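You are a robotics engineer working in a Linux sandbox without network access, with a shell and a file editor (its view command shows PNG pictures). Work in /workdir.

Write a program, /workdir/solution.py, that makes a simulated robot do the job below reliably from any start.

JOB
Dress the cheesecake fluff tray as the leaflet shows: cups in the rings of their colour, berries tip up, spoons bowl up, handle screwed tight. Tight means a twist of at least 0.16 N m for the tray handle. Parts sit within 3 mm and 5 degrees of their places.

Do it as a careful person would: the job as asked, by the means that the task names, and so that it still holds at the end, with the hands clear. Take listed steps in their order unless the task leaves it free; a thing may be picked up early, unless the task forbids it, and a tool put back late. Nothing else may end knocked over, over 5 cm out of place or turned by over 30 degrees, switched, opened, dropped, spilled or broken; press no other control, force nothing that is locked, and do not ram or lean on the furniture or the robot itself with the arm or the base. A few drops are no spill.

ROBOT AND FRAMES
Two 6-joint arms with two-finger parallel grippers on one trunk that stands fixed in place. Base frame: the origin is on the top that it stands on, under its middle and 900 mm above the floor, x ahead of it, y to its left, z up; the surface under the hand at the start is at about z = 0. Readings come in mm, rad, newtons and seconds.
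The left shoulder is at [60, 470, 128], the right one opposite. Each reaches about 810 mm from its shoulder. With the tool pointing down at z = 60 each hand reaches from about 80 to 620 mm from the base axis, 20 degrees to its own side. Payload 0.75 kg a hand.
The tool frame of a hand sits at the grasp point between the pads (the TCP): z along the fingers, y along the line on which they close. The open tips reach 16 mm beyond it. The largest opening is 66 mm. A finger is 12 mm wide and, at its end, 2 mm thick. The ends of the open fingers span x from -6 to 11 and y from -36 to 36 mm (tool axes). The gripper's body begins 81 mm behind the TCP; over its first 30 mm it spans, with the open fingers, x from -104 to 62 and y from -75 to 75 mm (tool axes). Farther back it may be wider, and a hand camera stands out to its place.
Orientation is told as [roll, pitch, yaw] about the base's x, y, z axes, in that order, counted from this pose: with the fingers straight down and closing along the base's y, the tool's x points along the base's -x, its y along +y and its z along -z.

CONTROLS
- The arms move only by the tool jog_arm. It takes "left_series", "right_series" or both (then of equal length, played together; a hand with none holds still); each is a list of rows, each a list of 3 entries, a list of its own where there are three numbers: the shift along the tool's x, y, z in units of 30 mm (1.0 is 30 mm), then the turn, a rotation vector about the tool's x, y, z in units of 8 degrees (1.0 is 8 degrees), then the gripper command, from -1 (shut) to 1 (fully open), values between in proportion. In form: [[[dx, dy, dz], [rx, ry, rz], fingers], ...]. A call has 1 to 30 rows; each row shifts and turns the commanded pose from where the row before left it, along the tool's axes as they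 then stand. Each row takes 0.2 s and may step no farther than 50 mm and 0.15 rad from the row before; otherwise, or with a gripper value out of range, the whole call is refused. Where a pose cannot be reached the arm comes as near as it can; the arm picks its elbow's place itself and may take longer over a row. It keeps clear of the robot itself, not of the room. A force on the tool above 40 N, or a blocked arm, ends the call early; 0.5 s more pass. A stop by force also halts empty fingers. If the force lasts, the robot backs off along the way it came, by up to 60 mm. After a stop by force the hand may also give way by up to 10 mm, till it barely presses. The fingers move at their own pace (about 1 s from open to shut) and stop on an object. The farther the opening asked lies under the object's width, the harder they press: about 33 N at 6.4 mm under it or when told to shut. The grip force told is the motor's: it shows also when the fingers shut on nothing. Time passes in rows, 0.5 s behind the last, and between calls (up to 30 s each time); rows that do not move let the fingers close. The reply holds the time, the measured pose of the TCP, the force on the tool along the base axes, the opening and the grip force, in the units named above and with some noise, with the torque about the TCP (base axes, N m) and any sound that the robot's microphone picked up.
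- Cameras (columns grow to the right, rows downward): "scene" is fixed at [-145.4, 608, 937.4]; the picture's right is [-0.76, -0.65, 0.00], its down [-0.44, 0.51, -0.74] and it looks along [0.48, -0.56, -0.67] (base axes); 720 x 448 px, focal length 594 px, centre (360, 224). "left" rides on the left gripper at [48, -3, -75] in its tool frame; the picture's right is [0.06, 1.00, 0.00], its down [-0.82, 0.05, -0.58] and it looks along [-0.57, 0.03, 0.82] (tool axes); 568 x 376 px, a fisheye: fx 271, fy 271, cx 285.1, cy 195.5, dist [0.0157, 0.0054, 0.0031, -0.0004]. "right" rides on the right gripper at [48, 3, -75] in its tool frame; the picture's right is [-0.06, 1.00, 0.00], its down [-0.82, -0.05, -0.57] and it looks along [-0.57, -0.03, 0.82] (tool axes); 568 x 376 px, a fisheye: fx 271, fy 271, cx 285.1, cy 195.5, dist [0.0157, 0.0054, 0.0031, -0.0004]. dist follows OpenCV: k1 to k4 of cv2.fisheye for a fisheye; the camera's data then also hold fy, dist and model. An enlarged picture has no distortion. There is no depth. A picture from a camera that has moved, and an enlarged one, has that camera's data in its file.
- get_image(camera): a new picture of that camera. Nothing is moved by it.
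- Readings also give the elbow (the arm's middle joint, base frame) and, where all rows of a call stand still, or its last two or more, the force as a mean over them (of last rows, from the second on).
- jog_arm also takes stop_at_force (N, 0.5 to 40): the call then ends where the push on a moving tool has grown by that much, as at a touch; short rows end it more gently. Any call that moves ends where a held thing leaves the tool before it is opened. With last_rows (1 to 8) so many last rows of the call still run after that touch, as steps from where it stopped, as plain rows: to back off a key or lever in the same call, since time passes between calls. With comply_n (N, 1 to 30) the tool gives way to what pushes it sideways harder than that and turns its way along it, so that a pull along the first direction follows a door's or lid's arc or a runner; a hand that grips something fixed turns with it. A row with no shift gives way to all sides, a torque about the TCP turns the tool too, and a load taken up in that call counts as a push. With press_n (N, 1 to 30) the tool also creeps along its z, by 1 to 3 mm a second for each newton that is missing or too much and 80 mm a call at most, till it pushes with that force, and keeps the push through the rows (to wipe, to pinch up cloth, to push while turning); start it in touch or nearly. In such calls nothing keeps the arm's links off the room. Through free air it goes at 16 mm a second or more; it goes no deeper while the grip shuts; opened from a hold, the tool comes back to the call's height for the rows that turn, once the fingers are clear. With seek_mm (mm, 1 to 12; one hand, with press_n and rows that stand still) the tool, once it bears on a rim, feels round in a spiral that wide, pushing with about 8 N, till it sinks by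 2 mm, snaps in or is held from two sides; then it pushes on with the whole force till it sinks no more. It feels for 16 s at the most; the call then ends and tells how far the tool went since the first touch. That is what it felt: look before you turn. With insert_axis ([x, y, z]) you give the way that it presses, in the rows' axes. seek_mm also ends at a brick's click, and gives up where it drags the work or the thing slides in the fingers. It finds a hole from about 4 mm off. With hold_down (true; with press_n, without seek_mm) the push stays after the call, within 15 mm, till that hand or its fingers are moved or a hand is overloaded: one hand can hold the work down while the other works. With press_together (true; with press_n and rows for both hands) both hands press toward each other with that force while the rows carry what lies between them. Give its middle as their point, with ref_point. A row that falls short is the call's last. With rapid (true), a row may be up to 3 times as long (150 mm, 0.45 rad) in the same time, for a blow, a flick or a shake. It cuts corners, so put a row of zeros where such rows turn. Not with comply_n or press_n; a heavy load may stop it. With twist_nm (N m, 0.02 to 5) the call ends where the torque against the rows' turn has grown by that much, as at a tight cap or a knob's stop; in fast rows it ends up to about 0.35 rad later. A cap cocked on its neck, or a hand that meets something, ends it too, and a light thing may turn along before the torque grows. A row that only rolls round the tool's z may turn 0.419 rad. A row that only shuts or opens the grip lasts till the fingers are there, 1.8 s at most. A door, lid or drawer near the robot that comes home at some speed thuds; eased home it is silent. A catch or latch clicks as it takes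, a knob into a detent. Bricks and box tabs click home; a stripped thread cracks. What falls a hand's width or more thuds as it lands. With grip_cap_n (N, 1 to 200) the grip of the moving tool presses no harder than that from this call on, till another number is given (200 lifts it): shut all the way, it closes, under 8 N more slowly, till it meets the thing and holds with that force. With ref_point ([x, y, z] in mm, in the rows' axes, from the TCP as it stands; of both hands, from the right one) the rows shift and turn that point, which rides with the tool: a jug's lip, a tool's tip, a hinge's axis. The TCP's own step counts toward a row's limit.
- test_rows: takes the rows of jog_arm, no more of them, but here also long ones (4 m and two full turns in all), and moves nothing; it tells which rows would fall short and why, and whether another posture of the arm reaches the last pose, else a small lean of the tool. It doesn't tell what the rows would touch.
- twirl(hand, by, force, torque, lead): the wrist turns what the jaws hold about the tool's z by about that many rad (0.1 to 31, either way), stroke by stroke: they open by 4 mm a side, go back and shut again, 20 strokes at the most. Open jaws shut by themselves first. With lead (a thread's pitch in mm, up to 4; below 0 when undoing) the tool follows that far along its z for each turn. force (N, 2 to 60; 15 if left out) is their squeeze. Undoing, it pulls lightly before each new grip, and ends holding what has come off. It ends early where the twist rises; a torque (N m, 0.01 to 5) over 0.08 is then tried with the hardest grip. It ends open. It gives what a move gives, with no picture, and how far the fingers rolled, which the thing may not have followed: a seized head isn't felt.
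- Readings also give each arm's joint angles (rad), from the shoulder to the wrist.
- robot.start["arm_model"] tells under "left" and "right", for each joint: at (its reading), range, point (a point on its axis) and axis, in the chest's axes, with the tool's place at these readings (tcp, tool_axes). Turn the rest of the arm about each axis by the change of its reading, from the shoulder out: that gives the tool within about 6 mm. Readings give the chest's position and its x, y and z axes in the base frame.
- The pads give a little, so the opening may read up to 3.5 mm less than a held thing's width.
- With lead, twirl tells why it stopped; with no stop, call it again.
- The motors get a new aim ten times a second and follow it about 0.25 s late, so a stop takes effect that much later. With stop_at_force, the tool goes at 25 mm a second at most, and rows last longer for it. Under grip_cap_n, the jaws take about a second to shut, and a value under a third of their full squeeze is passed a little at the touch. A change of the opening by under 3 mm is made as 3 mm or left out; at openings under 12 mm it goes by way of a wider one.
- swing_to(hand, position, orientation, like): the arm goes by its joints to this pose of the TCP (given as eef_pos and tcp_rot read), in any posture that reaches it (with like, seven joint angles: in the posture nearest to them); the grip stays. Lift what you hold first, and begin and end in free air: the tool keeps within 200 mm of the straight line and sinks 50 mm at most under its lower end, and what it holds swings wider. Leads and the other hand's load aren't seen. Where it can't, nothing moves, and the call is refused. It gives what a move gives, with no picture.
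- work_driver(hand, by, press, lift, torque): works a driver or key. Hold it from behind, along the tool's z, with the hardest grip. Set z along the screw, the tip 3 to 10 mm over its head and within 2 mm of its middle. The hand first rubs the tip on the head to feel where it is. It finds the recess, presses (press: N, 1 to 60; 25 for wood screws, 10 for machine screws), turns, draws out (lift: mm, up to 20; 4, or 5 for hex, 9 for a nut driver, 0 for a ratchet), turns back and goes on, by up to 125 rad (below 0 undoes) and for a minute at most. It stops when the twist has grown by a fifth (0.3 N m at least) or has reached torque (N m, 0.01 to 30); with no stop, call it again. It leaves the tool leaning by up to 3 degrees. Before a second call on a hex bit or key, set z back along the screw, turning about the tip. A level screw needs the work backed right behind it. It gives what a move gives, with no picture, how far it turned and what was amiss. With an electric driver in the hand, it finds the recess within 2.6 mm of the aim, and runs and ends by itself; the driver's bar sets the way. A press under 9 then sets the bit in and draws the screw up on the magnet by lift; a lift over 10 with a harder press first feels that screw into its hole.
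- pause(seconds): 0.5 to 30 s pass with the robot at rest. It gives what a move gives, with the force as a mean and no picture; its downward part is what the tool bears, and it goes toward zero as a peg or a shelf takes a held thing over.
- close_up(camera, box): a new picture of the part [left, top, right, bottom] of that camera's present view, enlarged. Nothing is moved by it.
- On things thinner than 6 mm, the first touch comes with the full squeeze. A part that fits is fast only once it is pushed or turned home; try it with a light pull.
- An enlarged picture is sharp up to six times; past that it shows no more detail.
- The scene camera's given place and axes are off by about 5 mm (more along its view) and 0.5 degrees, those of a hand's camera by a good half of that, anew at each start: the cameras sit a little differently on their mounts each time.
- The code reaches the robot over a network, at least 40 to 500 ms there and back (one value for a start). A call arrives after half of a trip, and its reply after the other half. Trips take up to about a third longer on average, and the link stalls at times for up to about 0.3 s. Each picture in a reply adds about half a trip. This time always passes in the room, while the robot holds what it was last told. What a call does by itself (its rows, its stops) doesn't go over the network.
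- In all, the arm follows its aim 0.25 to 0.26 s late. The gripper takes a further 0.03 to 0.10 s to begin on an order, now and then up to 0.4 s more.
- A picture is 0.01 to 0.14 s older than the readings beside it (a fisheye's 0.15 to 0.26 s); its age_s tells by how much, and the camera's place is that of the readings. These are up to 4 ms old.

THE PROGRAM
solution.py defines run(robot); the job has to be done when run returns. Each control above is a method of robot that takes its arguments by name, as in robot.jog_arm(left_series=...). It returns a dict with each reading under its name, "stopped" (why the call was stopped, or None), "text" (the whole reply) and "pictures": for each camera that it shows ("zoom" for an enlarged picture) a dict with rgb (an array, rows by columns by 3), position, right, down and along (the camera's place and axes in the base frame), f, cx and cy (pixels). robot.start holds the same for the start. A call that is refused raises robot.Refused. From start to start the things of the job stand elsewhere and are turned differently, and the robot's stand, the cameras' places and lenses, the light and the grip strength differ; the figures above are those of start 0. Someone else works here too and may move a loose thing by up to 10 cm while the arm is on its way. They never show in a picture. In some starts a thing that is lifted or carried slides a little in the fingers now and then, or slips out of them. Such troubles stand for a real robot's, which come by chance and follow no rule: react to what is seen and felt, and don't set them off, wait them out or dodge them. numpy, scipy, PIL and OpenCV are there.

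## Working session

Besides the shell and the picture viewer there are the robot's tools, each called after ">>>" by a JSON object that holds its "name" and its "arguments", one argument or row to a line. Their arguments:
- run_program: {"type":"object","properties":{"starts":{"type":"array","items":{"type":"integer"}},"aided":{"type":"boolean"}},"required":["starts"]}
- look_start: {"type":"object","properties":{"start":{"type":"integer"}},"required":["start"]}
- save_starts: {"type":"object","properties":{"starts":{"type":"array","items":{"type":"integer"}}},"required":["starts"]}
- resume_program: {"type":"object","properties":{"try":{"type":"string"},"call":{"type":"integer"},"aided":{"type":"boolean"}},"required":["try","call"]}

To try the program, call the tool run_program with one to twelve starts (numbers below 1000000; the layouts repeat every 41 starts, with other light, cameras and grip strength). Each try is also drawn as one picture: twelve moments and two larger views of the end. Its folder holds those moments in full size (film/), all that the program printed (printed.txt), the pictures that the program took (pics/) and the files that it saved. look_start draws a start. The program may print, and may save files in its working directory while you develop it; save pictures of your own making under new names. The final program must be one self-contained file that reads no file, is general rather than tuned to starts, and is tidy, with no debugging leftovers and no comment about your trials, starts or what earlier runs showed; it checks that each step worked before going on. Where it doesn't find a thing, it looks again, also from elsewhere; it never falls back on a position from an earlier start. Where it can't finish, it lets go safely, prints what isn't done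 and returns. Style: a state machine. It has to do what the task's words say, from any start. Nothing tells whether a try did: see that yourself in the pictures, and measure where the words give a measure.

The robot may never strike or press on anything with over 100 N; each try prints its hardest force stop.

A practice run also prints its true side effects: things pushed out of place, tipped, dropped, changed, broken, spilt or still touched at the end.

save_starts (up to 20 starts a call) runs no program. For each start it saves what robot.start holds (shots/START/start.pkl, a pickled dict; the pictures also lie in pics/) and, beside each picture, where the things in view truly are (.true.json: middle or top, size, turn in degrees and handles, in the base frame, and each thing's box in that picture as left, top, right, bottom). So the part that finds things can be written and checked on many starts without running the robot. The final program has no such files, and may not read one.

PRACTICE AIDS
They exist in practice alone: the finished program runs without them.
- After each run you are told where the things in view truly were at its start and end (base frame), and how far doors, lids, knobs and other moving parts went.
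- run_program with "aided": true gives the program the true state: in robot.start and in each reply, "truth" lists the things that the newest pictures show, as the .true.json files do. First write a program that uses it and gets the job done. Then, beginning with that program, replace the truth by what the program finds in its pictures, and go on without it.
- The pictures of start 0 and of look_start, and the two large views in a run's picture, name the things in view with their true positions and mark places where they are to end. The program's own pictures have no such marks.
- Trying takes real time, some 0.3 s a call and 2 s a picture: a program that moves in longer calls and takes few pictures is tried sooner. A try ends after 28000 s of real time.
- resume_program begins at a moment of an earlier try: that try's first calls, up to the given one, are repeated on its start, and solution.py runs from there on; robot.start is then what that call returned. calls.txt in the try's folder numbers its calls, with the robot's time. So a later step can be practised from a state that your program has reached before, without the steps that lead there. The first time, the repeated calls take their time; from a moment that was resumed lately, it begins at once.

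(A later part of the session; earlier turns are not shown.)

```bash
cd /workdir; sed -n 400,800p src/70_job.py
```

```text
        grasp, self.engaged = part.pose @ self.grasp, True
        arm.move(*part.way_in(grasp)[1:], stride=12)
        arm.settle(grasp, within=(0.7, 0.7, 1.2))
        if part.tipped and part.shape.flat:
            arm.move(shifted(grasp, -UP * 6), stride=3, free=False)
        arm.set_opening(0, part.force)
        held = invert(arm.pose) @ part.pose
        self.held = shifted(held, [0, -apply(held @ self.grasp, PINCH)[1], 0])
        slight = self.seat and self.seat.offset is not None
        if part.seat:
            part.seat.vacate()
        if not part.widths[0] < arm.opening < part.widths[1]:
            self.held = None
            self.lose(part)
            raise Trouble("the fingers did not close on the %s" % part.name)
        self.errands = [other for other in self.errands if other is not part]
        if slight:
            return self.touch_down
        arm.move(arm.aimed(shifted(grasp, UP * part.lift)), stride=10)
        return self.carry

    def holds(self):
        return self.held is not None and self.part.arm.opening > self.part.widths[0] / 2

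    def check_hold(self):
        if not self.holds():
            raise Trouble("the fingers do not hold the %s" % self.part.name)

    def carry(self):
        """Brings the part over its goal and aims it there, from high and again from low."""
        part, arm = self.part, self.part.arm
        self.check_hold()
        if not self.try_go(arm, shifted(self.goal, UP * part.over) @ invert(self.held)):
            return self.set_aside if self.seat else self.let_go
        if not self.seat:
            return self.let_go
        if not self.aim() and part.stands_alone:
            print("The %s is not in the fingers as it was taken." % part.name)
            return self.set_aside
        self.hold_at(part.low, (1.2, 1.2, 3.0))
        self.aim()
        return self.lower

    def aim(self):
        """Sees how the part sits in the fingers and where its seat lies. Tells whether the part was made out."""
        part, arm, seat = self.part, self.part.arm, self.seat
        self.check_hold()
        view = self.picture_of(arm.pose @ self.held)
        pose, pinch = view.hand @ self.held, frame(apply(view.hand, PINCH))
        doubt = covariance(*part.slide, rot(UP * bearing(facing(view.hand))))
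        fits = (Fit(view, [(part.shape, pose)], pinch, doubt * growth ** 2, self.table.solids(part))
                for growth in (1.0, 2.5))
        fit = next((fit for fit in fits if fit.score > part.sure), None)
        if fit:
            self.held = invert(view.hand) @ fit.pose @ invert(pinch) @ pose
        seen = self.sight_seat(seat, view if isinstance(part, Cup) else arm.look(), not self.tray_confirmed)
        aside = part.probe * (0, 1, -1, 2, -2)[seat.blocked % 5] * facing(view.hand)
        self.goal = frame(apply(seen, self.table.spot(seat)) + seat.bias + aside, self.goal[:3, :3])
        return fit is not None

    def hold_at(self, height, within):
        """Brings the part's foot to rest at a height over its goal."""
        arm, foot = self.part.arm, self.held[:3, 3]
        target = shifted(self.goal, UP * height) @ invert(self.held)
        if np.linalg.norm(arm.miss(target, foot) / within) > 1:
            arm.move(arm.aimed(target, foot), stride=12)
            arm.settle(target, foot, within)

    def sink_to(self, height):
        """Lowers the part slowly toward a height over its goal. Tells how far above that it stays."""
        arm, foot = self.part.arm, self.held[:3, 3]
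        target = shifted(self.goal, UP * height) @ invert(self.held)
        arm.move(arm.aimed(target, foot), stride=4.5, free=False)
        return arm.miss(target, foot)[2]

    def lower(self):
        """Lowers the part into its seat, and makes sure that it goes in."""
        part = self.part
        self.hold_at(part.low, (0.6, 0.6, 2.5))
        for height in np.linspace(part.low, part.near, 2 + int(part.low / 20))[1:]:
            if self.sink_to(height) > 3.5:
                self.seat.blocked += 1
                raise Trouble("the %s does not go into its seat" % part.name)
        return self.touch_down

    def touch_down(self):
        """Trues the part up just over its place and sets it down; a berry again if the hand drifts on the way."""
        part, arm, foot = self.part, self.part.arm, self.held[:3, 3]
        put = shifted(self.goal, UP * part.near) @ invert(self.held)
        for _ in range(3 if isinstance(part, Berry) else 1):
            arm.settle(put, foot, (0.5, 0.9, 2.5) if part.stand else (0.7, 0.7, 1.8), tries=4, free=False)
            for height in part.depth - (np.arange(4) * 3 if part.stand else np.arange(3) * 1.5):
                short = self.sink_to(height)
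                if short > 1.6 if part.stand else height + short < 1.5:
                    break
            if span(apply(arm.pose, foot), self.goal[:3, 3]) < 0.9:
                break
        if part.stand:
            arm.move(shifted(arm.pose, -UP * 0.3), free=False)
        return self.release

    def release(self):
        part, seat = self.part, self.seat
        self.check_hold()
        part.pose = self.table.seated(seat, self.goal)
        seat.take(part)
        seat.put = invert(self.table.tray) @ part.arm.pose @ self.held, invert(self.held)
        self.unseen.add(type(part))
        self.strokes *= seat.kind is not Handle
        self.open_and_withdraw()
        return self.check

    def open_and_withdraw(self):
        part, arm = self.part, self.part.arm
        self.held, self.engaged = None, False
        self.barred.clear()
        arm.set_opening(part.opening)
        arm.move(*part.way_in(arm.pose)[1::-1], stride=12)

    def check(self):
        """Looks whether the part sits as it should; if not it is taken up again."""
        part, seat = self.part, self.seat
        wide = part.arm.look()
        view = wide if isinstance(part, Cup) else self.picture_of(part.pose)
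        score, _ = self.judge(seat, [view.moved(invert(self.sight_seat(seat, wide)))], bool(part.stand))
        if score < part.sure or isinstance(part, Berry) and not seat.done:
            self.lose(part)
        self.tray_confirmed = False
        return self.choose

    def judge(self, seat, views, closely):
        """Notes whether pictures in the tray's frame show a seat's part well placed.

        Gives the score of its fit and how much of it the pictures should show.
        """
        part, table = seat.part, self.table
        place, others = table.seated(seat, part.pose), table.solids(part)
        pose = likeliest(views, part.shape, part.rests(place), others, 1.2)
        pose, score, shown = observe(views, [(part.shape, pose)], pose, covariance(*part.play), others, (0.4, 0.001))
        if score > part.sure:
            offset, standing = part.offset(pose, upright(place)), lean(pose) < np.radians(4.2)
            seat.done = standing and np.linalg.norm(offset) < (part.tolerance if closely else 7.0)
            seat.offset = offset if closely and standing and part.stands_alone and seat.put and not seat.done else None
            if not part.stand and (closely or not seat.done):
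                part.pose = upright(pose) if standing else pose
            if not seat.done:
                print("The %s sits %.1f mm off." % (seat, np.linalg.norm(offset)))
            if part.stand and not seat.done:
                seat.bias = np.clip(seat.bias + 0.5 * unit(offset), -1.2, 1.2)
        return score, shown

    def inspect(self):
        """Looks the whole tray over from both sides, and reopens the seats whose parts do not sit right."""
        table, moves, views = self.table, [], {Cup: [], Spoon: [], Handle: []}
        self.inspections += 1
        centre = table.tray[:3, 3]
        spoons = [seat.part for seat in table.seats if seat.part and seat.kind is Spoon]
        for arm in sorted(self.arms, key=lambda arm: span(arm.pose[:3, 3], centre)):
            point = centre + UP * 60 + 30 * unit((arm.chain.shoulder - centre) * [1, 1, 0])
            stations = [(40, 5, 180), (-20, 5, 180)]
            if spoons:
                askew = wrap(2 * (bearing(spoons[0].pose[:3, 1]) - bearing(point - arm.chain.shoulder))) / 2
                stations.append((arm.sign * np.degrees(askew), 45, 230))
            for station in stations:
                view = arm.look() if self.face(arm, point, *station) else None
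                seen = table.sight_tray(view, centre, cups=False) if view else None
                if seen is not None:
                    moves.append(difference(seen @ table.tray, table.tray))
                    views[Cup if station[1] < 45 else Handle].append(view.moved(invert(seen)))
                    views[Spoon] += [arm.look_at(SPOON.corners(spoon.pose), 25).moved(invert(seen))
                                     for spoon in spoons if station[1] == 45]
        if len(views[Cup]) < 2:
            raise TrayMoved("the tray is not where it was")
        views[Berry], views[Handle] = views[Cup], views[Handle] + views[Cup]
        for seat in table.seats:
            if seat.part:
                score, shown = self.judge(seat, views[seat.kind], closely=True)
                fallen = (seat.kind is Berry and not seat.examined
                          and lean(lie_of_berry(views[Berry], seat.part.middle, table.solids(seat.part))) > 0.1)
                if fallen or shown > 0.6 and score < 0.75 * seat.kind.sure:
                    self.lose(seat.part)
        self.tight = self.tight and table.screwed_down()
        creep = np.median(moves, 0) * [1, 1, 0, 0, 0, 1]
        if np.linalg.norm(creep[:3]) + TRAY_RADIUS * abs(creep[5]) > 2.5:
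            table.move_tray(nudge(table.tray, creep))
        self.unseen.clear()
        return self.choose

    # ---- the handle

    def screw(self):
        """Brings the open hand that best reaches it round the handle's knob."""
        part, knob = self.part, apply(self.part.pose, UP * self.part.knob)
        self.unseen.add(Handle)
        for arm, tilt in product(self.by_distance(knob), np.radians(part.tilts)):
            if arm.reach(*Cone(arm, knob + 15 * unit(knob - arm.chain.shoulder), tilt)(1, 0.75, 0.5, 0.25, 0)):
                break
        else:
            raise Trouble("no hand can turn the handle")
        part.arm, self.cone = arm, Cone(arm, knob, tilt)
        self.call_in(arm)
        arm.set_opening(part.opening)
        self.go(arm, part.way_in(*self.cone(0.5))[0])
        self.cone.ends, self.engaged = [self.sight_knob(knob)] * 2, True
        arm.move(*part.way_in(*self.cone(0.5))[1:], *self.cone(*np.linspace(0.6, 1, 5)), stride=12)
        return self.swing_back

    def sight_knob(self, knob):
        """Where the working hand's camera sees the knob that is believed to be at this point."""
        part = self.part
        for spread in (2.0, 6.0):
            fit = Fit(part.arm.look(), [(HANDLE, frame(knob - UP * part.knob))], frame(knob),
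                      covariance([spread, spread, 2.0], 0.01), self.table.things(part))
            if fit.score > part.sure:
                return fit.pose[:3, 3]
        raise Trouble("the handle's knob is not between the fingers")

    def swing_back(self):
        """Swings the open hand back round the knob, and sees where that lies at either end of the swing."""
        arm, cone = self.part.arm, self.cone
        moved = self.sight_knob(cone.ends[1]) - cone.ends[1]
        cone.ends = [end + moved for end in cone.ends]
        arm.move(*cone(*np.linspace(0.9, 0, 10)))
        cone.ends[0] = self.sight_knob(cone.ends[0])
        arm.settle(*cone(0), within=(0.7, 0.7, 2.0), tries=3)
        return self.stroke

    def stroke(self):
        """Turns the handle: with a light grip while it runs down its thread, then firmly till it is tight."""
        part, arm, cone = self.part, self.part.arm, self.cone
        self.strokes += 1
        arm.set_opening(0, 8 if self.strokes <= self.LIGHT_STROKES else 200)
        if not 24 < arm.opening < part.widths[1]:
            raise Trouble("the fingers did not close on the handle's knob")
        shares = np.linspace(0, 1, 23)[1:]
        if self.strokes <= self.LIGHT_STROKES:
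            arm.move(*cone(*shares), free=False)
        else:
            for pair in shares.reshape(-1, 2):
                arm.move(*cone(*pair), free=False)
                self.tight = arm.twist() > (0.27 if self.strokes <= self.LIGHT_STROKES + 3 else 0.22)
                if self.tight:
                    break
        if self.tight or self.strokes >= self.STROKES:
            self.open_and_withdraw()
            return self.choose
        arm.set_opening(part.opening)
        return self.swing_back

    # ---- when something goes wrong

    def lose(self, part):
        print("The %s is not where it should be." % part.name)
        if part.seat:
            part.seat.vacate()
        part.lost = True

    def search(self):
        """Looks for a part that is not where it was: round that place first, then on and before the whole board."""
        part, table = self.part, self.table
        centres = [table.tray[:3, 3] + [ahead, aside, 0] for ahead in (0, -170) for aside in (0, -260, 260)]
        centres = [part.middle] + sorted(centres, key=lambda centre: span(centre, part.middle))
        centre, reach = centres[part.searches % len(centres)], 190 if part.searches else 150
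        centre, part.searches = np.r_[centre[:2], DECK], part.searches + 1
        arms = self.by_distance(centre)[:1 + (span(centre, table.tray[:3, 3]) < 200)]
        views = [view for arm in arms
                 for view in self.watch(arm, centre, [(45, 18, 260), (0, 5, 260), (-45, 18, 260)])]
        self.roll_call(views)
        for score, pose in table.find_anywhere(part, views, centre, reach)[:3] if views else []:
            if score > 0.7 * part.sure and self.examine(pose):
                self.barred.clear()
                break
        return self.choose

    def examine(self, pose):
        """Takes a closer look for the lost part, or another of its kind, about this pose. Tells if it is there."""
        part, table = self.part, self.table
        middle, views = apply(pose, UP * part.shape.height / 2), []
        for arm in self.by_distance(middle)[:1 + table.on_tray(middle)]:
            views += [arm.look_at(part.shape.corners(pose), 25)
                      for station in ((50, 30, 190), (0, 5, 190), (-45, 30, 190)) if self.face(arm, middle, *station)]
        if isinstance(part, Berry):
            pose = lie_of_berry(views, apply(pose, UP * part.waist), table.solids())
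        found = table.rate(type(part), views, [pose], tipped=True)
        if not found or found[0][0] < part.sure:
            return False
        pose = table.at_rest(part.shape, pose if isinstance(part, Berry) else found[0][1])
        if isinstance(part, Cup):
            hue = tint(views, apply(pose, FLUFF * [0.5, 0.5, 0.8]))
            part = min((cup for cup in table.parts if cup.lost and isinstance(cup, Cup)),
                       key=lambda cup: np.linalg.norm(hue - FLAVOURS[cup.flavour]))
        part.pose, part.lost, part.searches = pose, False, 0
        for seat in table.seats:
            if table.is_open(seat, part) and not part.tipped and np.linalg.norm(pose[:3, 3] - table.spot(seat)) < 8:
                seat.take(part)
                seat.done, seat.examined, part.pose = True, True, table.seated(seat, pose)
                self.unseen.add(seat.kind)
        return True

    def make_room(self):
        """Finds the fewest cups and berries to put aside so that a hand can get at a stray part."""
        part, table = self.part, self.table
        riders = {seat.rests_on.part: [seat.part] for seat in table.seats if seat.rests_on and seat.part}
        near = [other for other in table.parts if other.stands_alone and not (other is part or other.lost)
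                and span(other.middle, part.middle) < 120]
        loads = [riders.get(other, []) + [other] for other in sorted(near, key=lambda p: span(p.middle, part.middle))]
        for group in (sum(some, []) for count in range(4) for some in combinations(loads[:6], count)):
            if any(next(self.takes(arm, table.room(part, *group)), None) is not None for arm in self.arms):
                self.errands = list(dict.fromkeys(group)) + [part] if group else []
                part.attempts += bool(group)
                break
        return self.choose

    def locate_tray(self):
        """Finds the tray anew with a free hand."""
        table = self.table
        arms = self.arms if self.held is None else [self.other(self.part.arm)]
        centre = table.tray[:3, 3]
        views = self.watch(arms[0], centre, [(20, 15, 280)])
        if not any(table.sight_tray(view, centre, cups=False) is not None for view in views):
            table.move_tray(turned_like(self.find_tray(arms), table.tray))
        self.tray_confirmed = True
        self.barred.clear()
        if self.held is None:
            return self.choose
        self.call_in(self.part.arm)
        self.goal = frame(table.spot(self.seat), self.goal[:3, :3])
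        return self.carry

    def set_aside(self):
        """Finds a free place on the board for the part in the hand."""
        part, grasp = self.part, invert(self.held)
        goals = self.lying_goals if part.tipped and not part.stands_alone else self.standing_goals
        goal = self.best_goal(part.arm, grasp, None, goals(part.arm, grasp))
        if goal is None:
            return self.let_go
        self.seat, self.goal = None, goal
        return self.carry

    def let_go(self):
        """Lowers the part straight down till it rests on something, and leaves it to be looked at anew."""
        part, arm = self.part, self.part.arm
        self.goal = arm.pose @ self.held
        drop = part.shape.corners(self.goal)[:, 2].min() - self.table.ground(self.goal[:3, 3])
        with suppress(Trouble):
            for height in np.r_[np.arange(-5, -drop, -5), -drop - 1.5]:
                if not self.holds() or self.sink_to(height) > 3.2:
                    break
        part.pose, part.lost = arm.pose @ self.held, True
        self.open_and_withdraw()
        return self.choose

    def recover(self):
        """Backs away from whatever went wrong, and tries again."""
        if self.table is None or not self.table.parts:
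            return self.survey if self.surveys < self.SURVEYS else self.finish
        part, arm = self.part, self.part.arm
        if self.holds():
            part.attempts += 1
            if part.attempts > self.ATTEMPTS + 3:
                return self.let_go
            arm.move(shifted(arm.pose, UP * 15), stride=10, free=False)
            if self.seat and part.attempts > self.ATTEMPTS:
                return self.set_aside
            return self.locate_tray if self.tray_doubted else self.carry
        at_tray = ((self.engaged or isinstance(part, Handle))
                   and span(arm.pose[:3, 3], self.table.tray[:3, 3]) < TRAY_RADIUS + part.shape.height)
        if self.held is not None:
            now = arm.pose @ self.held
            back = (part.pose[:3, 3] - now[:3, 3]) * [1, 1, 0]
            part.pose, part.lost = shifted(now, unit(back) * min(60, np.linalg.norm(back))), True
        if self.engaged:
            self.open_and_withdraw()
        if self.tray_doubted:
            return self.locate_tray
        return self.inspect if at_tray and self.inspections < self.INSPECTIONS else self.choose

    def finish(self):
        """Lets go of anything still held and takes the hands clear."""
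        with suppress(Trouble):
            if self.held is not None:
                self.let_go()
            elif self.engaged:
                self.open_and_withdraw()
        for arm in self.arms:
            with suppress(Trouble):
                self.park(arm)

    def report(self):
        seats = self.table.seats if self.table else []
        undone = [str(seat) for seat in seats if not seat.done] + ["tightening the handle"] * (not self.tight)
        print("Not done: %s." % ", ".join(undone if seats else ["anything"]) if undone else "The tray is dressed.")


def run(robot):
    Job(robot).run()
```

```bash
cd /workdir; cat src/60_parts.py
```

```text
# ---------------------------------------------------------------- the parts and their places

FLAVOURS = {"vanilla": (0.04, 0.14), "strawberry": (0.38, -0.04), "cocoa": (0.36, 0.28)}   # log R/G, log G/B
FLUFF = np.vstack([radius * around(16) for radius in (8, 14, 20)]) + UP * 62               # points of a cup's top


def tint(views, points):
    """The middling hue that pictures show at these points, as log R/G and log G/B."""
    colours = [np.full((1, 3), 255.0)]
    for view in views:
        pixels, shown = in_sight(view, points)
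        colours.append(view.colours(pixels)[shown])
    colours = np.vstack(colours)
    peak = colours.max(1)
    colours = colours[np.argsort(peak)[:max(8, np.sum(peak < 250))]] + 8
    return np.median(np.log(colours[:, :2] / colours[:, 1:]), 0)


def flavours(tints):
    """The flavour of each of up to six tints, two of each at the most."""
    names = [name for name in FLAVOURS for _ in range(2)]
    cost = [[np.sum((hue - FLAVOURS[name]) ** 2) for name in names] for hue in tints]
    return [names[column] for column in linear_sum_assignment(np.reshape(cost, (-1, 6)))[1]]


class Part:
    """A loose thing of the job: where it is believed to be, and how its kind is handled.

    Lengths are in mm. pinch is the height over its foot at which the fingertips take it, waist
    the same when it has fallen over, and tilts are the hand's leans in degrees, the best first.
    openings are those of the fingers on their way in and out, the second for tight places. hover
    is how far back and up from the part the hand waits and looks. The part is aimed from the
    heights over and low above its seat, trued up at the height near and let go at depth. sure is
    the score of a fit that counts.
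    """

    stand = None        # the shape that it comes standing in
    stands_alone = True
    azimuths = np.radians(np.arange(0, 360, 10))
    rises, fallen_rises = (0,), (0, 3, 6)       # how much higher it may be taken for want of room
    skews = (0, 180)    # the hand's azimuths from the axis of a fallen one, in degrees
    standing_tilts = (-80, 80)  # the hand's leans at which it can stand a fallen one up
    force = 200
    probe = 1.5         # how far to one side it is tried when it does not go in
    slide = (1.0, 0.6, 4.0), (0.008, 0.025, 0.0)    # how far it may sit off in the fingers: along, across, up
    play = (2.0, 2.0, 0.5), (0.015, 0.015, 0.0)     # and in its seat

    def __init__(self, arm, pose):
        self.arm, self.pose, self.opening = arm, pose, self.openings[0]
        self.flavour = self.seat = None
        self.lost, self.searches, self.attempts = False, 0, 0

    @property
    def middle(self):
        return apply(self.pose, UP * self.shape.height / 2)

    @property
    def tipped(self):
        return lean(self.pose) > np.radians(25)

    def spheres(self):
        """Spheres that cover the part and what it may slide by, in its own frame."""
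        levels = zip(self.shape.radii[::2], self.shape.heights[::2])
        return np.array([[*(radius * spoke + height * UP), 2.0] for radius, height in [(8, -3), *levels]
                         for spoke in around(4 if radius < 8 else 10)])

    def grasps(self):
        """(penalty, tool pose) for the ways in which the hand can take the part."""
        if not self.tipped:
            return [(2.0 * rank + rise, self.pose @ hand_at(UP * (self.pinch + rise), azimuth, np.radians(tilt)))
                    for rank, tilt in enumerate(self.tilts) for azimuth in self.azimuths for rise in self.rises]
        waist, axis = apply(self.pose, UP * self.waist), bearing(self.pose[:3, 2])
        skews = [skew for skew in np.radians(self.skews)
                 if np.ptp(self.shape.corners(self.pose) @ heading(axis + skew + np.pi / 2)) < self.opening - 5]
        return [(0.03 * abs(tilt) + 0.8 * rise + 5 * abs(np.sin(skew)),
                 hand_at(waist + UP * rise, axis + skew, np.radians(tilt)))
                for skew in skews for rise in self.fallen_rises
                for tilt in (-42, -36, -28, -14, 0, 14, 28, 40, 48, 54, 60)]

    def can_be_stood(self, tool):
        """Whether a hand that takes the part like this could hold it about upright."""
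        grasp = invert(self.pose) @ tool
        tilt = np.degrees(np.arctan2(-grasp[2, 0], -grasp[2, 2]))
        return not self.tipped or abs(grasp[2, 1]) < 0.15 and self.standing_tilts[0] < tilt < self.standing_tilts[1]

    def regrasps(self):
        """Tool poses on the fallen part, in its frame, with which it is easily stood up."""
        waist, axis = apply(self.pose, UP * self.waist) + UP * self.fallen_rises[-1], bearing(self.pose[:3, 2])
        tools = [hand_at(waist, axis + np.radians(skew), np.radians(tilt)) for skew, tilt in ((180, 48), (0, -36))]
        return [invert(self.pose) @ tool for tool in tools if self.can_be_stood(tool)]

    def way_in(self, tool):
        """The poses by which the open hand comes down to a pose round the part."""
        back, up = (0, 55) if self.tipped else self.hover
        return [shifted(tool, UP * up - back * facing(tool)), shifted(tool, UP * 0.7 * up), tool]

    def rests(self, place):
        """The poses in which the part may come to rest in its seat."""
        return [place]

    def offset(self, pose, place):
        """How far, in plan, the part's middle at a pose is from where it should be."""
        return (apply(pose, UP * self.shape.height / 2) - place[:3, 3]) * [1, 1, 0]


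class Cup(Part):
    name, count, shape, sure = "cup", 6, CUP, 0.43
    pinch, waist, tilts = 47.0, 42.0, (33, 38, 28, 43, 22, 12, 0, -12)
    openings, widths = (FULL_OPENING, 62.0), (50, 60)
    hover, lift, over, low, near, depth = (20, 53), 20, 42, 14, 3.5, -1.5
    tolerance = 3.2


class Spoon(Part):
    name, count, shape, sure = "spoon", 6, SPOON, 0.36
    pinch, waist, tilts = 63.0, 63.0, (48, 53, 43, 57, 37, 31)
    openings, widths = (30.0, 25.5), (0.3, 9)
    hover, lift, over, low, near, depth = (35, 20), 42, 46, 33, 5.0, -3.0
    stand, stands_alone, azimuths, rises = TUBE, False, np.radians([90, 270]), (0, 7)
    fallen_rises, standing_tilts, probe, tolerance = (5, 6.5, 8), (-66, 0), 2.0, 2.0
    slide = (0.5, 0.6, 4.0), (0.008, 0.008, 0.0)
    play = 0.4, (0.012, 0.012, 0.0)

    def offset(self, pose, place):
        """The sleeve leaves a spoon room to be off only across its blade."""
        return place[:3, 0] * (super().offset(pose, place) @ place[:3, 0])

    def rests(self, place):
        pivot = upright(place) @ frame(UP * 13)
        return [pivot @ frame([0, 0, 0], rot(np.radians([along, across, 0]))) @ frame(-UP * 13)
                for along in (-2.3, 0, 2.3) for across in range(-8, 9, 2)]


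class Berry(Part):
    name, count, shape, sure = "berry", 6, BERRY, 0.5
    pinch, waist, tilts = 14.0, BERRY_WAIST, (24, 31, 38, 17, 44, 50, 8, 0, -10)
    openings, widths = (40.0, 34.0), (20, 35)
    hover, lift, over, low, near, depth = (4, 48), 20, 26, 10, 3.0, 0.0
    skews, force, probe, tolerance = range(0, 360, 20), 6.3, 0.0, 1.9
    slide = (0.5, 0.6, 4.0), (0.005, 0.005, 0.0)


class Handle(Part):
    name, count, shape, sure = "handle", 1, HANDLE, 0.45
    pinch, knob, waist, tilts = 124.0, 122.0, 98.0, (26, 30, 22, 34, 40)
    openings, widths = (44.0, 38.0), (7, 33)
    hover, lift, over, low, near, depth = (15, 50), 30, 24, 13, 3.0, -1.0
    stands_alone, standing_tilts, tolerance = False, (-66, 0), 4.0
    slide = (1.0, 0.6, 4.0), (0.008, 0.012, 0.0)
    play = (0.5, 0.5, 4.0), (0.03, 0.03, 0.0)


class Seat:
    """A place on the tray for one part, as the point where its foot goes in the tray's frame."""

    def __init__(self, kind, place, flavour=None, rests_on=None):
        self.kind, self.place, self.flavour, self.rests_on = kind, place, flavour, rests_on
        self.part, self.done = None, False
        self.blocked = 0            # how often the part would not go in
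        self.bias = np.zeros(3)     # how far to aim off, going by how its part came to rest before
        self.offset = None          # how far off its part stands, if a slight shift will put that right
        self.examined = False       # whether its part was seen from close by to stand
        self.put = None             # where the arm took the part to be as it let go, tray frame, and its grasp

    def __str__(self):
        return " ".join(filter(None, [self.flavour, self.kind.name]))

    def take(self, part):
        self.part, part.seat = part, self

    def vacate(self):
        self.part.seat = None
        self.part = self.offset = self.put = None
        self.done = self.examined = False


def posts(shape, pose):
    """Upright posts (x, y, radius, top) that hold a shape, each for one length of it."""
    points = shape.corners(pose)
    pieces = 4 if shape is BERRY else 1 + int(shape.height * np.sin(lean(pose)) / max(12, shape.radius))
    found = []
    for piece in np.array_split(points[np.argsort(points @ pose[:3, 2])], pieces):
        centre = (piece.min(0) + piece.max(0))[:2] / 2
        found.append([*centre, np.linalg.norm(piece[:, :2] - centre, axis=1).max(), piece[:, 2].max()])
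    return found


class Table:
    """What is known of the board, the tray, its seats, the parts and the stands they came in."""

    DISH = 60.0         # height of the hollow in the fluff over a cup's foot
    WELL = 9.0          # depth of a ring's well
    THREAD = 9.0        # height over the deck at which the handle rests before it is screwed down
    BOSS = 3.0          # and after
    LEAN = 0.04         # a spoon stands firmest with an edge against its sleeve

    def __init__(self, tray, views):
        self.tray, self.parts, self.stands = tray, [], []
        self.board, self.board_size = find_board(views, tray)
        rings = flavours([tint(views, apply(tray, well + 26 * around(24))) for well in WELLS])
        cups = [Seat(Cup, well - UP * self.WELL, flavour) for well, flavour in zip(WELLS, rings)]
        self.seats = (cups + [Seat(Spoon, sleeve + UP * 0.5) for sleeve in SLEEVES]
                      + [Seat(Berry, cup.place + UP * self.DISH, rests_on=cup) for cup in cups]
                      + [Seat(Handle, UP * self.THREAD)])

    def spot(self, seat):
        """Where a seat's part is to stand; a berry goes between the middles of its ring and of its cup."""
        spot, under = apply(self.tray, seat.place), seat.rests_on
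        return spot + (under.part.pose[:3, 3] - spot) * [0.5, 0.5, 0] if under and under.done else spot

    def on_tray(self, point):
        return span(point, self.tray[:3, 3]) < TRAY_RADIUS

    def on_board(self, point, margin):
        return np.all(np.abs(apply(invert(self.board), point)[..., :2]) < self.board_size - margin, -1)

    def ground(self, point):
        """The height of the deck, the board or the counter under a point; the lower one near the board's edge."""
        return DECK if self.on_tray(point) else BOARD if self.on_board(point, 30) else 0.0

    def seated(self, seat, like):
        """The due pose in a seat that is most like another; a spoon's blade lies along the vanilla rings' line."""
        pose = upright(frame(self.spot(seat), like[:3, :3]))
        if seat.kind is not Spoon:
            return pose
        vanilla = next(ring for ring in self.seats if ring.flavour == "vanilla")
        line = unit(self.tray[:3, :3] @ vanilla.place * [1, 1, 0])
        pose = spun(pose, wrap(2 * (bearing(line) - bearing(pose[:3, 1]))) / 2)
        return nudge(pose, np.r_[0, 0, 0, self.LEAN * np.cross(UP, line)])

    def screwed_down(self):
        seat = self.seats[-1]
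        return seat.done and seat.part.pose[2, 3] < DECK + (self.THREAD + self.BOSS) / 2

    def move_tray(self, tray):
        for part in self.parts:
            if part.seat:
                part.pose = tray @ invert(self.tray) @ part.pose
        self.tray = tray

    def fittings(self):
        """The tray's own shapes."""
        return ([(PLATE, self.tray), (STUD, self.tray)] + [(RING, self.tray @ frame(well)) for well in WELLS]
                + [(SLEEVE, self.tray @ frame(sleeve)) for sleeve in SLEEVES])

    def things(self, *without):
        """The shapes of the stands and the parts, but for these."""
        return self.stands + [(part.shape, part.pose) for part in self.parts if part not in without and not part.lost]

    def solids(self, *without):
        return self.fittings() + self.things(*without)

    def posts(self, *without):
        return np.vstack([posts(*solid) for solid in self.solids(*without)])

    def room(self, *without, spheres=()):
        """What the arms have to keep clear of, but for these parts. They go below the board only for a part there."""
        if all(part.lost or part.middle[2] > BOARD - 10 for part in self.parts):
            return Room(BOARD, self.posts(*without), spheres)
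        return Room(0.0, self.posts(*without), spheres, (self.board, self.board_size))

    def sight_tray(self, view, spot, *without, held=(), cups=True):
        """How the tray lies round a spot as one picture shows it: the move from where it is believed, or None."""
        filled = [seat.part for seat in self.seats[:6] if cups and seat.done and seat.part not in without]
        near, far = [], self.things(*without, *filled) + list(held)
        for shape, pose in self.fittings() + [(CUP, cup.pose) for cup in filled]:
            (near if shape is PLATE or span(pose[:3, 3], spot) < 115 else far).append((shape, pose))
        for spread in (2.0, 7.0):
            fit = Fit(view, near, frame(spot), covariance([spread, spread, 1.5], 0.0025 * spread), far)
            if fit.score > 0.38:
                return fit.pose @ frame(-spot)
        return None

    def is_free(self, pose, shape):
        """Whether a shape at this pose can be there, for all that is known."""
        core = apply(pose, (shape.mesh * [0.6, 0.6, 0.8] + UP * 0.1 * shape.height)[::2].reshape(-1, 3))
        sunken = core[:, 2].min() < self.ground(core.mean(0)) - self.WELL - 2
        return not sunken and not any(other.holds(apply(invert(place), core + UP * (CUP.height - self.DISH))).any()
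                                      for other, place in self.things() if shape is not SPOON or other is not TUBE)

    def at_rest(self, shape, pose):
        """A pose that was seen, trued up if the shape stands or lies on something level."""
        pose = upright(pose) if lean(pose) < np.radians(30 if shape is BERRY else 4) else pose
        gaps = np.array([0.0, BOARD, DECK, DECK - self.WELL + self.DISH]) - shape.corners(pose)[:, 2].min()
        gap = gaps[np.abs(gaps).argmin()]
        return shifted(pose, UP * gap * (abs(gap) < 3.5))

    def is_open(self, seat, part):
        """Whether a seat waits for this part, with nothing else lying in it."""
        strays = [other for other in self.parts if other is not part and not (other.seat or other.lost)]
        return (not seat.done and seat.kind is type(part) and seat.flavour == part.flavour
                and (seat.part is part or not (seat.part or part.seat))
                and (seat.rests_on is None or seat.rests_on.done)
                and all(span(other.middle, self.spot(seat)) > part.shape.radius + 8 for other in strays))

    def free_places(self, part, shoulder):
        """A few places on the board with room round them, handy to a shoulder."""
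        places = apply(self.board, lattice([0, 0], self.board_size, 25.0, [0.0]).reshape(-1, 3))
        others = self.posts(part)
        room = (cdist(places[:, :2], others[:, :2]) - others[:, 2]).min(1)
        rating = np.minimum(room, 75) - 0.2 * np.abs(np.linalg.norm((places - shoulder)[:, :2], axis=1) - 350)
        usable = self.on_board(places, 55) & (room > part.shape.radius + 22)
        best = []
        for place in places[usable][np.argsort(-rating[usable])]:
            if all(span(place, other) > 45 for other in best):
                best.append(place)
        return best[:7]

    def rate(self, kind, views, poses, tipped=False, stand=False):
        """(score, pose) for those of these rough poses that suit the pictures and are free, the best first."""
        shapes, others, found = [kind.shape] + [kind.stand] * stand, self.solids(), []
        doubt = covariance(2.5, 0.12) if tipped else covariance([3, 3, 0.5], [0.005, 0.005, 0.25 * kind.shape.flat])
        for pose in poses:
            if self.is_free(pose, kind.shape):
                middle = frame(apply(pose, UP * kind.shape.height / 2 * tipped))
                seen, score, _ = observe(views, [(shape, pose) for shape in shapes], middle, doubt, others)
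                pose = seen @ invert(middle) @ pose
                found.append((score, pose if tipped else upright(pose)))
        best = []
        for score, pose in sorted(found, key=lambda entry: -entry[0]):
            if all(span(pose[:3, 3], other[:3, 3]) > 1.7 * kind.shape.radius for _, other in best):
                best.append((score, pose))
        return best

    def leaning(self, part, views):
        """The pose of a flat part that stands in a stand, with the lean along its blade that the pictures show."""
        doubt = covariance(0.3, [0.03, 0.005, 0.0], part.pose[:3, :3])
        seen = observe(views, [(part.shape, part.pose)], part.pose, doubt, self.solids(part), (1.3, 0.003))[0]
        angle = np.clip(rotvec(part.pose[:3, :3].T @ seen[:3, :3])[0], -self.LEAN, self.LEAN)
        return part.pose @ frame([0, 0, 0], rot([angle, 0.0, 0.0]))

    def find_standing(self, kind, views, centre, reach):
        """(score, pose) of what the pictures show of this kind standing at the height of centre, the best first."""
        shapes, poses = [kind.shape] + [kind.stand] * (kind.stand is not None), []
        for yaw in np.radians([0, 60, 120] if kind.shape.flat else [0]):
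            poses += scan_standing(views, shapes, spun(frame(centre), yaw), reach, self.solids())
        poses = [pose for pose in poses if self.on_board(pose[:3, 3], 16)
                 and span(pose[:3, 3], self.tray[:3, 3]) > TRAY_RADIUS + 0.6 * kind.shape.radius]
        if kind is Cup:
            poses = [pose for pose in poses
                     if cdist([tint(views, apply(pose, FLUFF))], list(FLAVOURS.values())).min() < 0.3]
        return self.rate(kind, views, poses, stand=kind.stand is not None)

    def find_anywhere(self, part, views, centre, reach):
        """(score, pose) of what may be a lost part round a centre, standing or not, the best first."""
        kind = type(part)
        if kind is Berry:
            known = [other.middle for other in self.parts if isinstance(other, Berry) and not other.lost]
            poses = [lie_of_berry(views, point, self.solids()) for point in scan_red(views, centre, reach, known)]
            return self.rate(kind, views, poses, tipped=True)
        found = self.find_standing(kind, views, np.r_[centre[:2], BOARD], reach)
        poses = [self.seated(seat, np.eye(4)) for seat in self.seats if seat.kind is kind and not seat.part]
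        for level in (0.0, BOARD, DECK, DECK + CUP.height - self.WELL):
            for pose in scan_lying(views, kind.shape, np.r_[centre[:2], level], reach):
                middle = apply(pose, UP * kind.shape.height / 2)
                if self.on_board(middle, 0) == (level > 0) and self.on_tray(middle) == (level > BOARD):
                    poses.append(pose)
        if kind is Cup:
            poses += scan_standing(views, [CUP], frame(self.tray[:3, 3]), TRAY_RADIUS, self.solids(), 4)
        return sorted(found + self.rate(kind, views, poses + [part.pose], tipped=True), key=lambda entry: -entry[0])
```

```bash
cd /workdir; cat src/30_arm.py
```

```text
# ---------------------------------------------------------------- the arms

PINCH = np.array([3.7, 0.0, 13.0])     # where the fingertips bear on a thing, tool frame
FULL_OPENING = 65.9
WRIST_TO_TCP = 200.0
LEAST_WRIST_BEND = 0.33                # a straighter wrist cannot follow its rows


class Chain:
    """An arm as its motors see it, and the errors by which the real arm differs from that."""

    # joint zeros, base shift and turn, camera shift and turn, bending under the hand's weight
    EXPECTED = np.r_[0.02, 0.01, 0.015, 0.05, 0.04, 0.04, 15, 15, 8, 0.008, 0.008, 0.1,
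                     2.5, 2.5, 2.5, 0.005, 0.005, 0.005, 1e-6, 0.002, 0.003, 0.006, 0.006, 1e-6]

    def __init__(self, start, side):
        model = start["arm_model"][side]
        self.driven = [i for i, axis in enumerate(model["axis"]) if np.any(axis)]
        chest = np.array(start[side + "_eef_pos"]) - model["tcp"]
        self.rest = np.array(model["at"])[self.driven]
        self.limits = np.array(model["range"])[self.driven]
        self.points = np.array(model["point"])[self.driven] + chest
        self.axes = unit(np.array(model["axis"])[self.driven])
        self.tool = frame(model["tcp"] + chest, orthonormal(model["tool_axes"]))
        self.mount = invert(read_pose(start, side)) @ camera_frame(start["pictures"][side])
        self.length = np.linalg.norm(np.diff(self.points[[1, 2, 4]], axis=0), axis=1).sum()
        self.errors = np.zeros(len(self.EXPECTED))

    def nominal(self, angles):
        """Tool pose, Jacobian and joint places for these joint angles."""
        pose, axes, points = np.eye(4), np.empty((6, 3)), np.empty((6, 3))
        for i in range(6):
            axes[i], points[i] = pose[:3, :3] @ self.axes[i], apply(pose, self.points[i])
            turn = rot(self.axes[i] * (angles[i] - self.rest[i]))
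            pose = pose @ frame(self.points[i] - turn @ self.points[i], turn)
        pose = pose @ self.tool
        return pose, np.vstack([np.cross(axes, pose[:3, 3] - points).T, axes.T]), points

    def weight_torques(self, angles):
        pose, jacobian, _ = self.nominal(angles)
        return -0.01 * (lever(-125 * pose[:3, 2]) @ jacobian)[2]

    def real(self, angles):
        """As nominal, for the arm with its errors."""
        bent = angles + self.errors[:6] + self.errors[18:] * self.weight_torques(angles)
        pose, jacobian, points = self.nominal(bent)
        base = nudge(frame(self.points[1]), self.errors[6:12]) @ frame(-self.points[1])
        return base @ pose, np.kron(np.eye(2), base[:3, :3]) @ jacobian, apply(base, points)

    @property
    def shoulder(self):
        return self.points[1] + self.errors[6:9]

    def strain(self, pose):
        """How far the arm has to stretch for a tool pose; 1 is as far as it can."""
        return np.linalg.norm(apply(pose, [0, 0, -WRIST_TO_TCP]) - self.shoulder) / (self.length - 6)

    def real_mount(self):
        return nudge(self.mount, self.errors[12:18])

    def solve(self, target, angles, model):
        """The joint angles near these at which the model has the target pose, or None."""
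        for _ in range(40):
            pose, jacobian, _ = model(angles)
            step = np.linalg.solve(jacobian, difference(target, pose))
            largest = np.abs(step).max()
            angles = angles + step * min(1.0, 0.25 / (largest + 1e-12))
            if largest < 2e-4:
                return angles
        return None

    def calibrate(self, sightings, fingers):
        """Fits the errors to camera poses seen at known joint angles and to the camera's pose on the tool.

        Gives how far each sighting lies from the fit, in its own standard deviations.
        """
        trust = np.ones(len(sightings))
        for _ in range(6):
            normal = np.diag(1 / self.EXPECTED ** 2)
            pull = -normal @ self.errors
            misfits = []
            for (angles, seen, information), share in zip(sightings, trust):
                tool, jacobian, _ = self.real(angles)
                camera = tool @ self.real_mount()
                joints = lever(camera[:3, 3] - tool[:3, 3]) @ jacobian
                effect = np.hstack([joints, lever(camera[:3, 3] - self.shoulder), np.kron(np.eye(2), tool[:3, :3]),
                                    joints * self.weight_torques(angles)])
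                misfit = difference(seen, camera)
                misfits.append(np.sqrt(misfit @ information @ misfit / 6))
                normal = normal + share * effect.T @ information @ effect
                pull = pull + share * effect.T @ information @ misfit
            if fingers is not None:
                normal[12:18, 12:18] += fingers[1]
                pull[12:18] += fingers[1] @ difference(fingers[0], self.real_mount())
            self.errors = self.errors + np.linalg.solve(normal, pull)
            misfits = np.array(misfits)
            trust = 1 / (1 + (misfits / max(3.0, 2 * np.median(misfits))) ** 2)
        return misfits


def read_pose(reply, side):
    rotation = Rotation.from_euler("xyz", reply[side + "_tcp_rot"]).as_matrix() @ HAND_DOWN
    return frame(reply[side + "_eef_pos"], rotation)


class Friction:
    """How far each joint trails its command, learnt from the moves made.

    The state holds, six values each: the offset of the commanded pose, the dead bands, their
    growth with the load, the sag under the load, and a part that drifts as the joints turn.
    """

    OFFSET = np.r_[4.0, 4.0, 4.0, 0.01, 0.01, 0.01]

    def __init__(self, chain):
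        self.chain, self.origin = chain, chain.tool[:3, 3]
        self.state = np.r_[np.zeros(6), 0.0027, 0.005, 0.009, 0.003, 0.004, 0.003, 0, 0.003, 0, 0, 0, 0,
                           0, -0.005, -0.003, 0, 0, 0, np.zeros(6)]
        self.doubt = np.diag(np.r_[self.OFFSET, 0.3 * self.state[6:12], 0, 0.001, 0, 0, 0, 0,
                                   0, 0.003, 0.002, 0.003, 0.003, 0, np.full(6, 0.002)] ** 2)

    def _terms(self, angles, side):
        pose, jacobian, _ = self.chain.nominal(angles)
        load = self.chain.weight_torques(angles)
        return np.hstack([np.linalg.solve(jacobian, lever(pose[:3, 3] - self.origin)), np.diag(side),
                          np.diag(side * np.abs(load)), np.diag(load), np.eye(6)])

    def lag(self, angles, side):
        return self._terms(angles, side) @ self.state

    def side(self, angles, lag):
        """Where in its dead band each joint lies, from -1 to 1."""
        middle = self.lag(angles, np.zeros(6))
        return np.clip((lag - middle) / (self.lag(angles, np.ones(6)) - middle), -1, 1)

    def forget_offset(self, origin):
        self.origin = origin
        self.state[:6] = self.doubt[:6] = self.doubt[:, :6] = 0
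        self.doubt[:6, :6] = np.diag(self.OFFSET ** 2)

    def learn(self, angles, lag, side, travel):
        keep = np.r_[np.ones(24), np.full(6, np.exp(-0.02 - 3 * np.abs(travel).max()))]
        self.state *= keep
        self.doubt = self.doubt * np.outer(keep, keep) + np.diag(1 - keep ** 2) * 0.003 ** 2
        for row, seen, way, far in zip(self._terms(angles, side), lag, side, travel):
            if abs(way) > 0.99 and abs(far) > 0.0015:
                surprise = seen - row @ self.state
                noise = 0.0025 ** 2 + 0.15 * surprise ** 2
                gain = self.doubt @ row / (row @ self.doubt @ row + noise)
                self.state += gain * surprise
                self.doubt -= np.outer(gain, row @ self.doubt)
        self.state[6:18] = np.maximum(self.state[6:18], np.r_[np.full(6, 0.001), np.zeros(6)])


class Arm:
    """Moves one hand to real poses and takes its pictures."""

    def __init__(self, robot, side):
        self.robot, self.side = robot, side
        self.chain = Chain(robot.start, side)
        self.friction = Friction(self.chain)
        self.lens = View(robot.start["pictures"][side], np.eye(4))
        self.sign = 1 if side == "left" else -1
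        self.grip = 1.0
        self.angles = self.chain.rest
        self.read(robot.start)
        self.command = self.angles.copy()

    def read(self, reply):
        self.reply = reply
        rough = np.array(reply[self.side + "_joint angles"])[self.chain.driven]
        self._locate(read_pose(reply, self.side), rough)
        self.opening = reply[self.side + "_width"]

    def _locate(self, pose, rough):
        exact = self.chain.solve(pose, rough, self.chain.nominal)
        self.angles = exact if exact is not None and np.abs(exact - rough).max() < 0.05 else rough

    @property
    def pose(self):
        return self.chain.real(self.angles)[0]

    def _view(self, picture):
        self._locate(camera_frame(picture) @ invert(self.chain.mount), self.angles)
        view = View(picture, None)
        view.angles, view.opening = self.angles, self.opening
        return self.posed(view)

    def posed(self, view):
        """A view of this arm's with the poses of its hand and camera as the arm's model now has them."""
        view.hand = self.chain.real(view.angles)[0]
        view.pose = view.hand @ self.chain.real_mount()
        return view

    def look(self):
        return self._view(self.robot.get_image(camera=self.side)["pictures"][self.side])

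    def look_at(self, points, margin=12):
        """An enlarged picture of what lies round these points."""
        self.lens.pose = self.pose @ self.chain.real_mount()
        pixels = self.lens.project(np.atleast_2d(points))
        half = np.clip(np.ptp(pixels, axis=0).max() / 2 + margin, 45, self.lens.size.min() / 2 - 1)
        middle = np.clip((pixels.min(0) + pixels.max(0)) / 2, half, self.lens.size - half)
        box = [int(v) for v in np.r_[middle - half, middle + half]]
        return self._view(self.robot.close_up(camera=self.side, box=box)["pictures"]["zoom"])

    def trace(self, poses, stride=25.0, angles=None):
        """Joint angles along straight lines through the poses, easing off at the end; None if out of reach."""
        angles = self.angles if angles is None else angles
        here, path = self.chain.real(angles)[0], []
        for goal in poses:
            change = difference(goal, here)
            length = max(np.linalg.norm(change[:3]), 250 * np.linalg.norm(change[3:]), 1e-6)
            marks = list(np.linspace(0, 1, int(np.ceil(length / stride)) + 1)[1:])
            if goal is poses[-1] and length / len(marks) > 6:
                marks.insert(-1, 1 - 0.3 / len(marks))
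            for mark in marks:
                angles = self.chain.solve(nudge(here, change * mark), angles, self.chain.real)
                if angles is None or not self.within_limits(angles):
                    return None
                path.append(angles)
            here = goal
        return path

    def within_limits(self, angles):
        low, high = self.chain.limits.T
        points = self.chain.nominal(angles)[2]
        bend = np.cross(points[2] - points[1], points[4] - points[2]) @ np.cross(UP, points[4] - points[1])
        stretch = np.linalg.norm(points[4] - points[1])
        return (np.all((angles > low + 0.04) & (angles < high - 0.04)) and angles[4] > LEAST_WRIST_BEND
                and bend > 0 and stretch < self.chain.length - 3)

    def reach(self, *poses):
        """Joint angles at each of these poses when the arm comes from its usual posture; None if out of reach."""
        if any(self.chain.strain(pose) > 0.99 for pose in poses):
            return None
        angles, postures = self.chain.rest.copy(), []
        angles[0] = bearing(apply(poses[0], [0, 0, -WRIST_TO_TCP]) - self.chain.shoulder)
        angles[5] = 0.0
        for pose in poses:
            path = self.trace([pose], 70.0, angles)
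            if path is None:
                return None
            angles = path[-1]
            postures.append(angles)
        return postures

    def _rows(self, commands):
        """Rows for jog_arm, and the joint command that each ends at."""
        rows, ends, last = [], [], self.command
        for command in commands:
            here = self.chain.nominal(last)[0]
            change = difference(self.chain.nominal(command)[0], here)
            parts = int(max(np.linalg.norm(change[:3]) / 45, np.linalg.norm(change[3:]) / 0.135)) + 1
            for part in range(1, parts + 1):
                ends.append(last + (command - last) * part / parts)
                there = self.chain.nominal(ends[-1])[0]
                step = invert(here) @ there
                rows.append([(step[:3, 3] / 30).tolist(), (np.degrees(rotvec(step[:3, :3])) / 8).tolist(), self.grip])
                here = there
            last = command
        return rows, ends

    def _jog(self, rows, **options):
        self.read(self.robot.jog_arm(**{self.side + "_series": rows}, **options))
        if self.reply["stopped"] or "out of reach" in self.reply["text"]:
            self.command = self.angles.copy()
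            self.friction.forget_offset(self.pose[:3, 3])
            raise Trouble("the %s arm was %s" % (self.side, self.reply["stopped"] or "short of its aim"))

    def move(self, *poses, stride=25.0, free=True):
        """Moves through the poses with each joint's lag added; free tells that nothing is touched on the way."""
        path = self.trace(poses, stride)
        if path is None:
            raise Trouble("the %s arm cannot reach a pose it needs" % self.side)
        previous = turned = self.angles
        side = self.friction.side(previous, self.command - previous)
        commands = []
        for angles in path:
            step = angles - previous
            turned = np.where(step * side < 0, previous, turned)
            side = np.clip(side + step / 0.0006, -1, 1)
            commands.append(angles + self.friction.lag(angles, side))
            previous = angles
        rows, ends = self._rows(commands + commands[-1:])
        for first in range(0, len(rows), 30):
            self._jog(rows[first:first + 30])
            self.command = ends[min(first + 30, len(rows)) - 1]
        if free:
            self.friction.learn(self.angles, self.command - self.angles, side, previous - turned)

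    def miss(self, target, point=PINCH):
        """How far a point of the tool frame lies from where the target pose would put it."""
        return apply(self.pose, point) - apply(target, point)

    def aimed(self, target, point=PINCH):
        """The pose that puts a point of the tool frame where the target does, and leaves a slight lean as it is."""
        turn = difference(self.pose, target)[3:]
        rotation = rot(turn * min(1.0, 0.012 / (np.linalg.norm(turn) + 1e-9))) @ target[:3, :3]
        return frame(apply(target, point) - rotation @ point, rotation)

    def settle(self, target, point=PINCH, within=(0.7, 0.7, 1.5), tries=6, free=True):
        """Corrects in small steps till the point of the tool frame is where the target pose puts it."""
        for attempt in range(tries):
            if np.linalg.norm(self.miss(target, point) / within) < 1 + 0.12 * attempt:
                break
            self.move(self.aimed(target, point), free=free)

    def set_opening(self, opening, force=200):
        self.grip = float(np.clip(2 * opening / FULL_OPENING - 1, -1, 1))
        self._jog([[[0, 0, 0], [0, 0, 0], self.grip]] * 3, grip_cap_n=force)

    def twist(self):
        """The torque that resists a clockwise turn of the hand about its fingers."""
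        return float(-np.array(self.reply[self.side + "_wrist_torque"]) @ self.pose[:3, 2])
```

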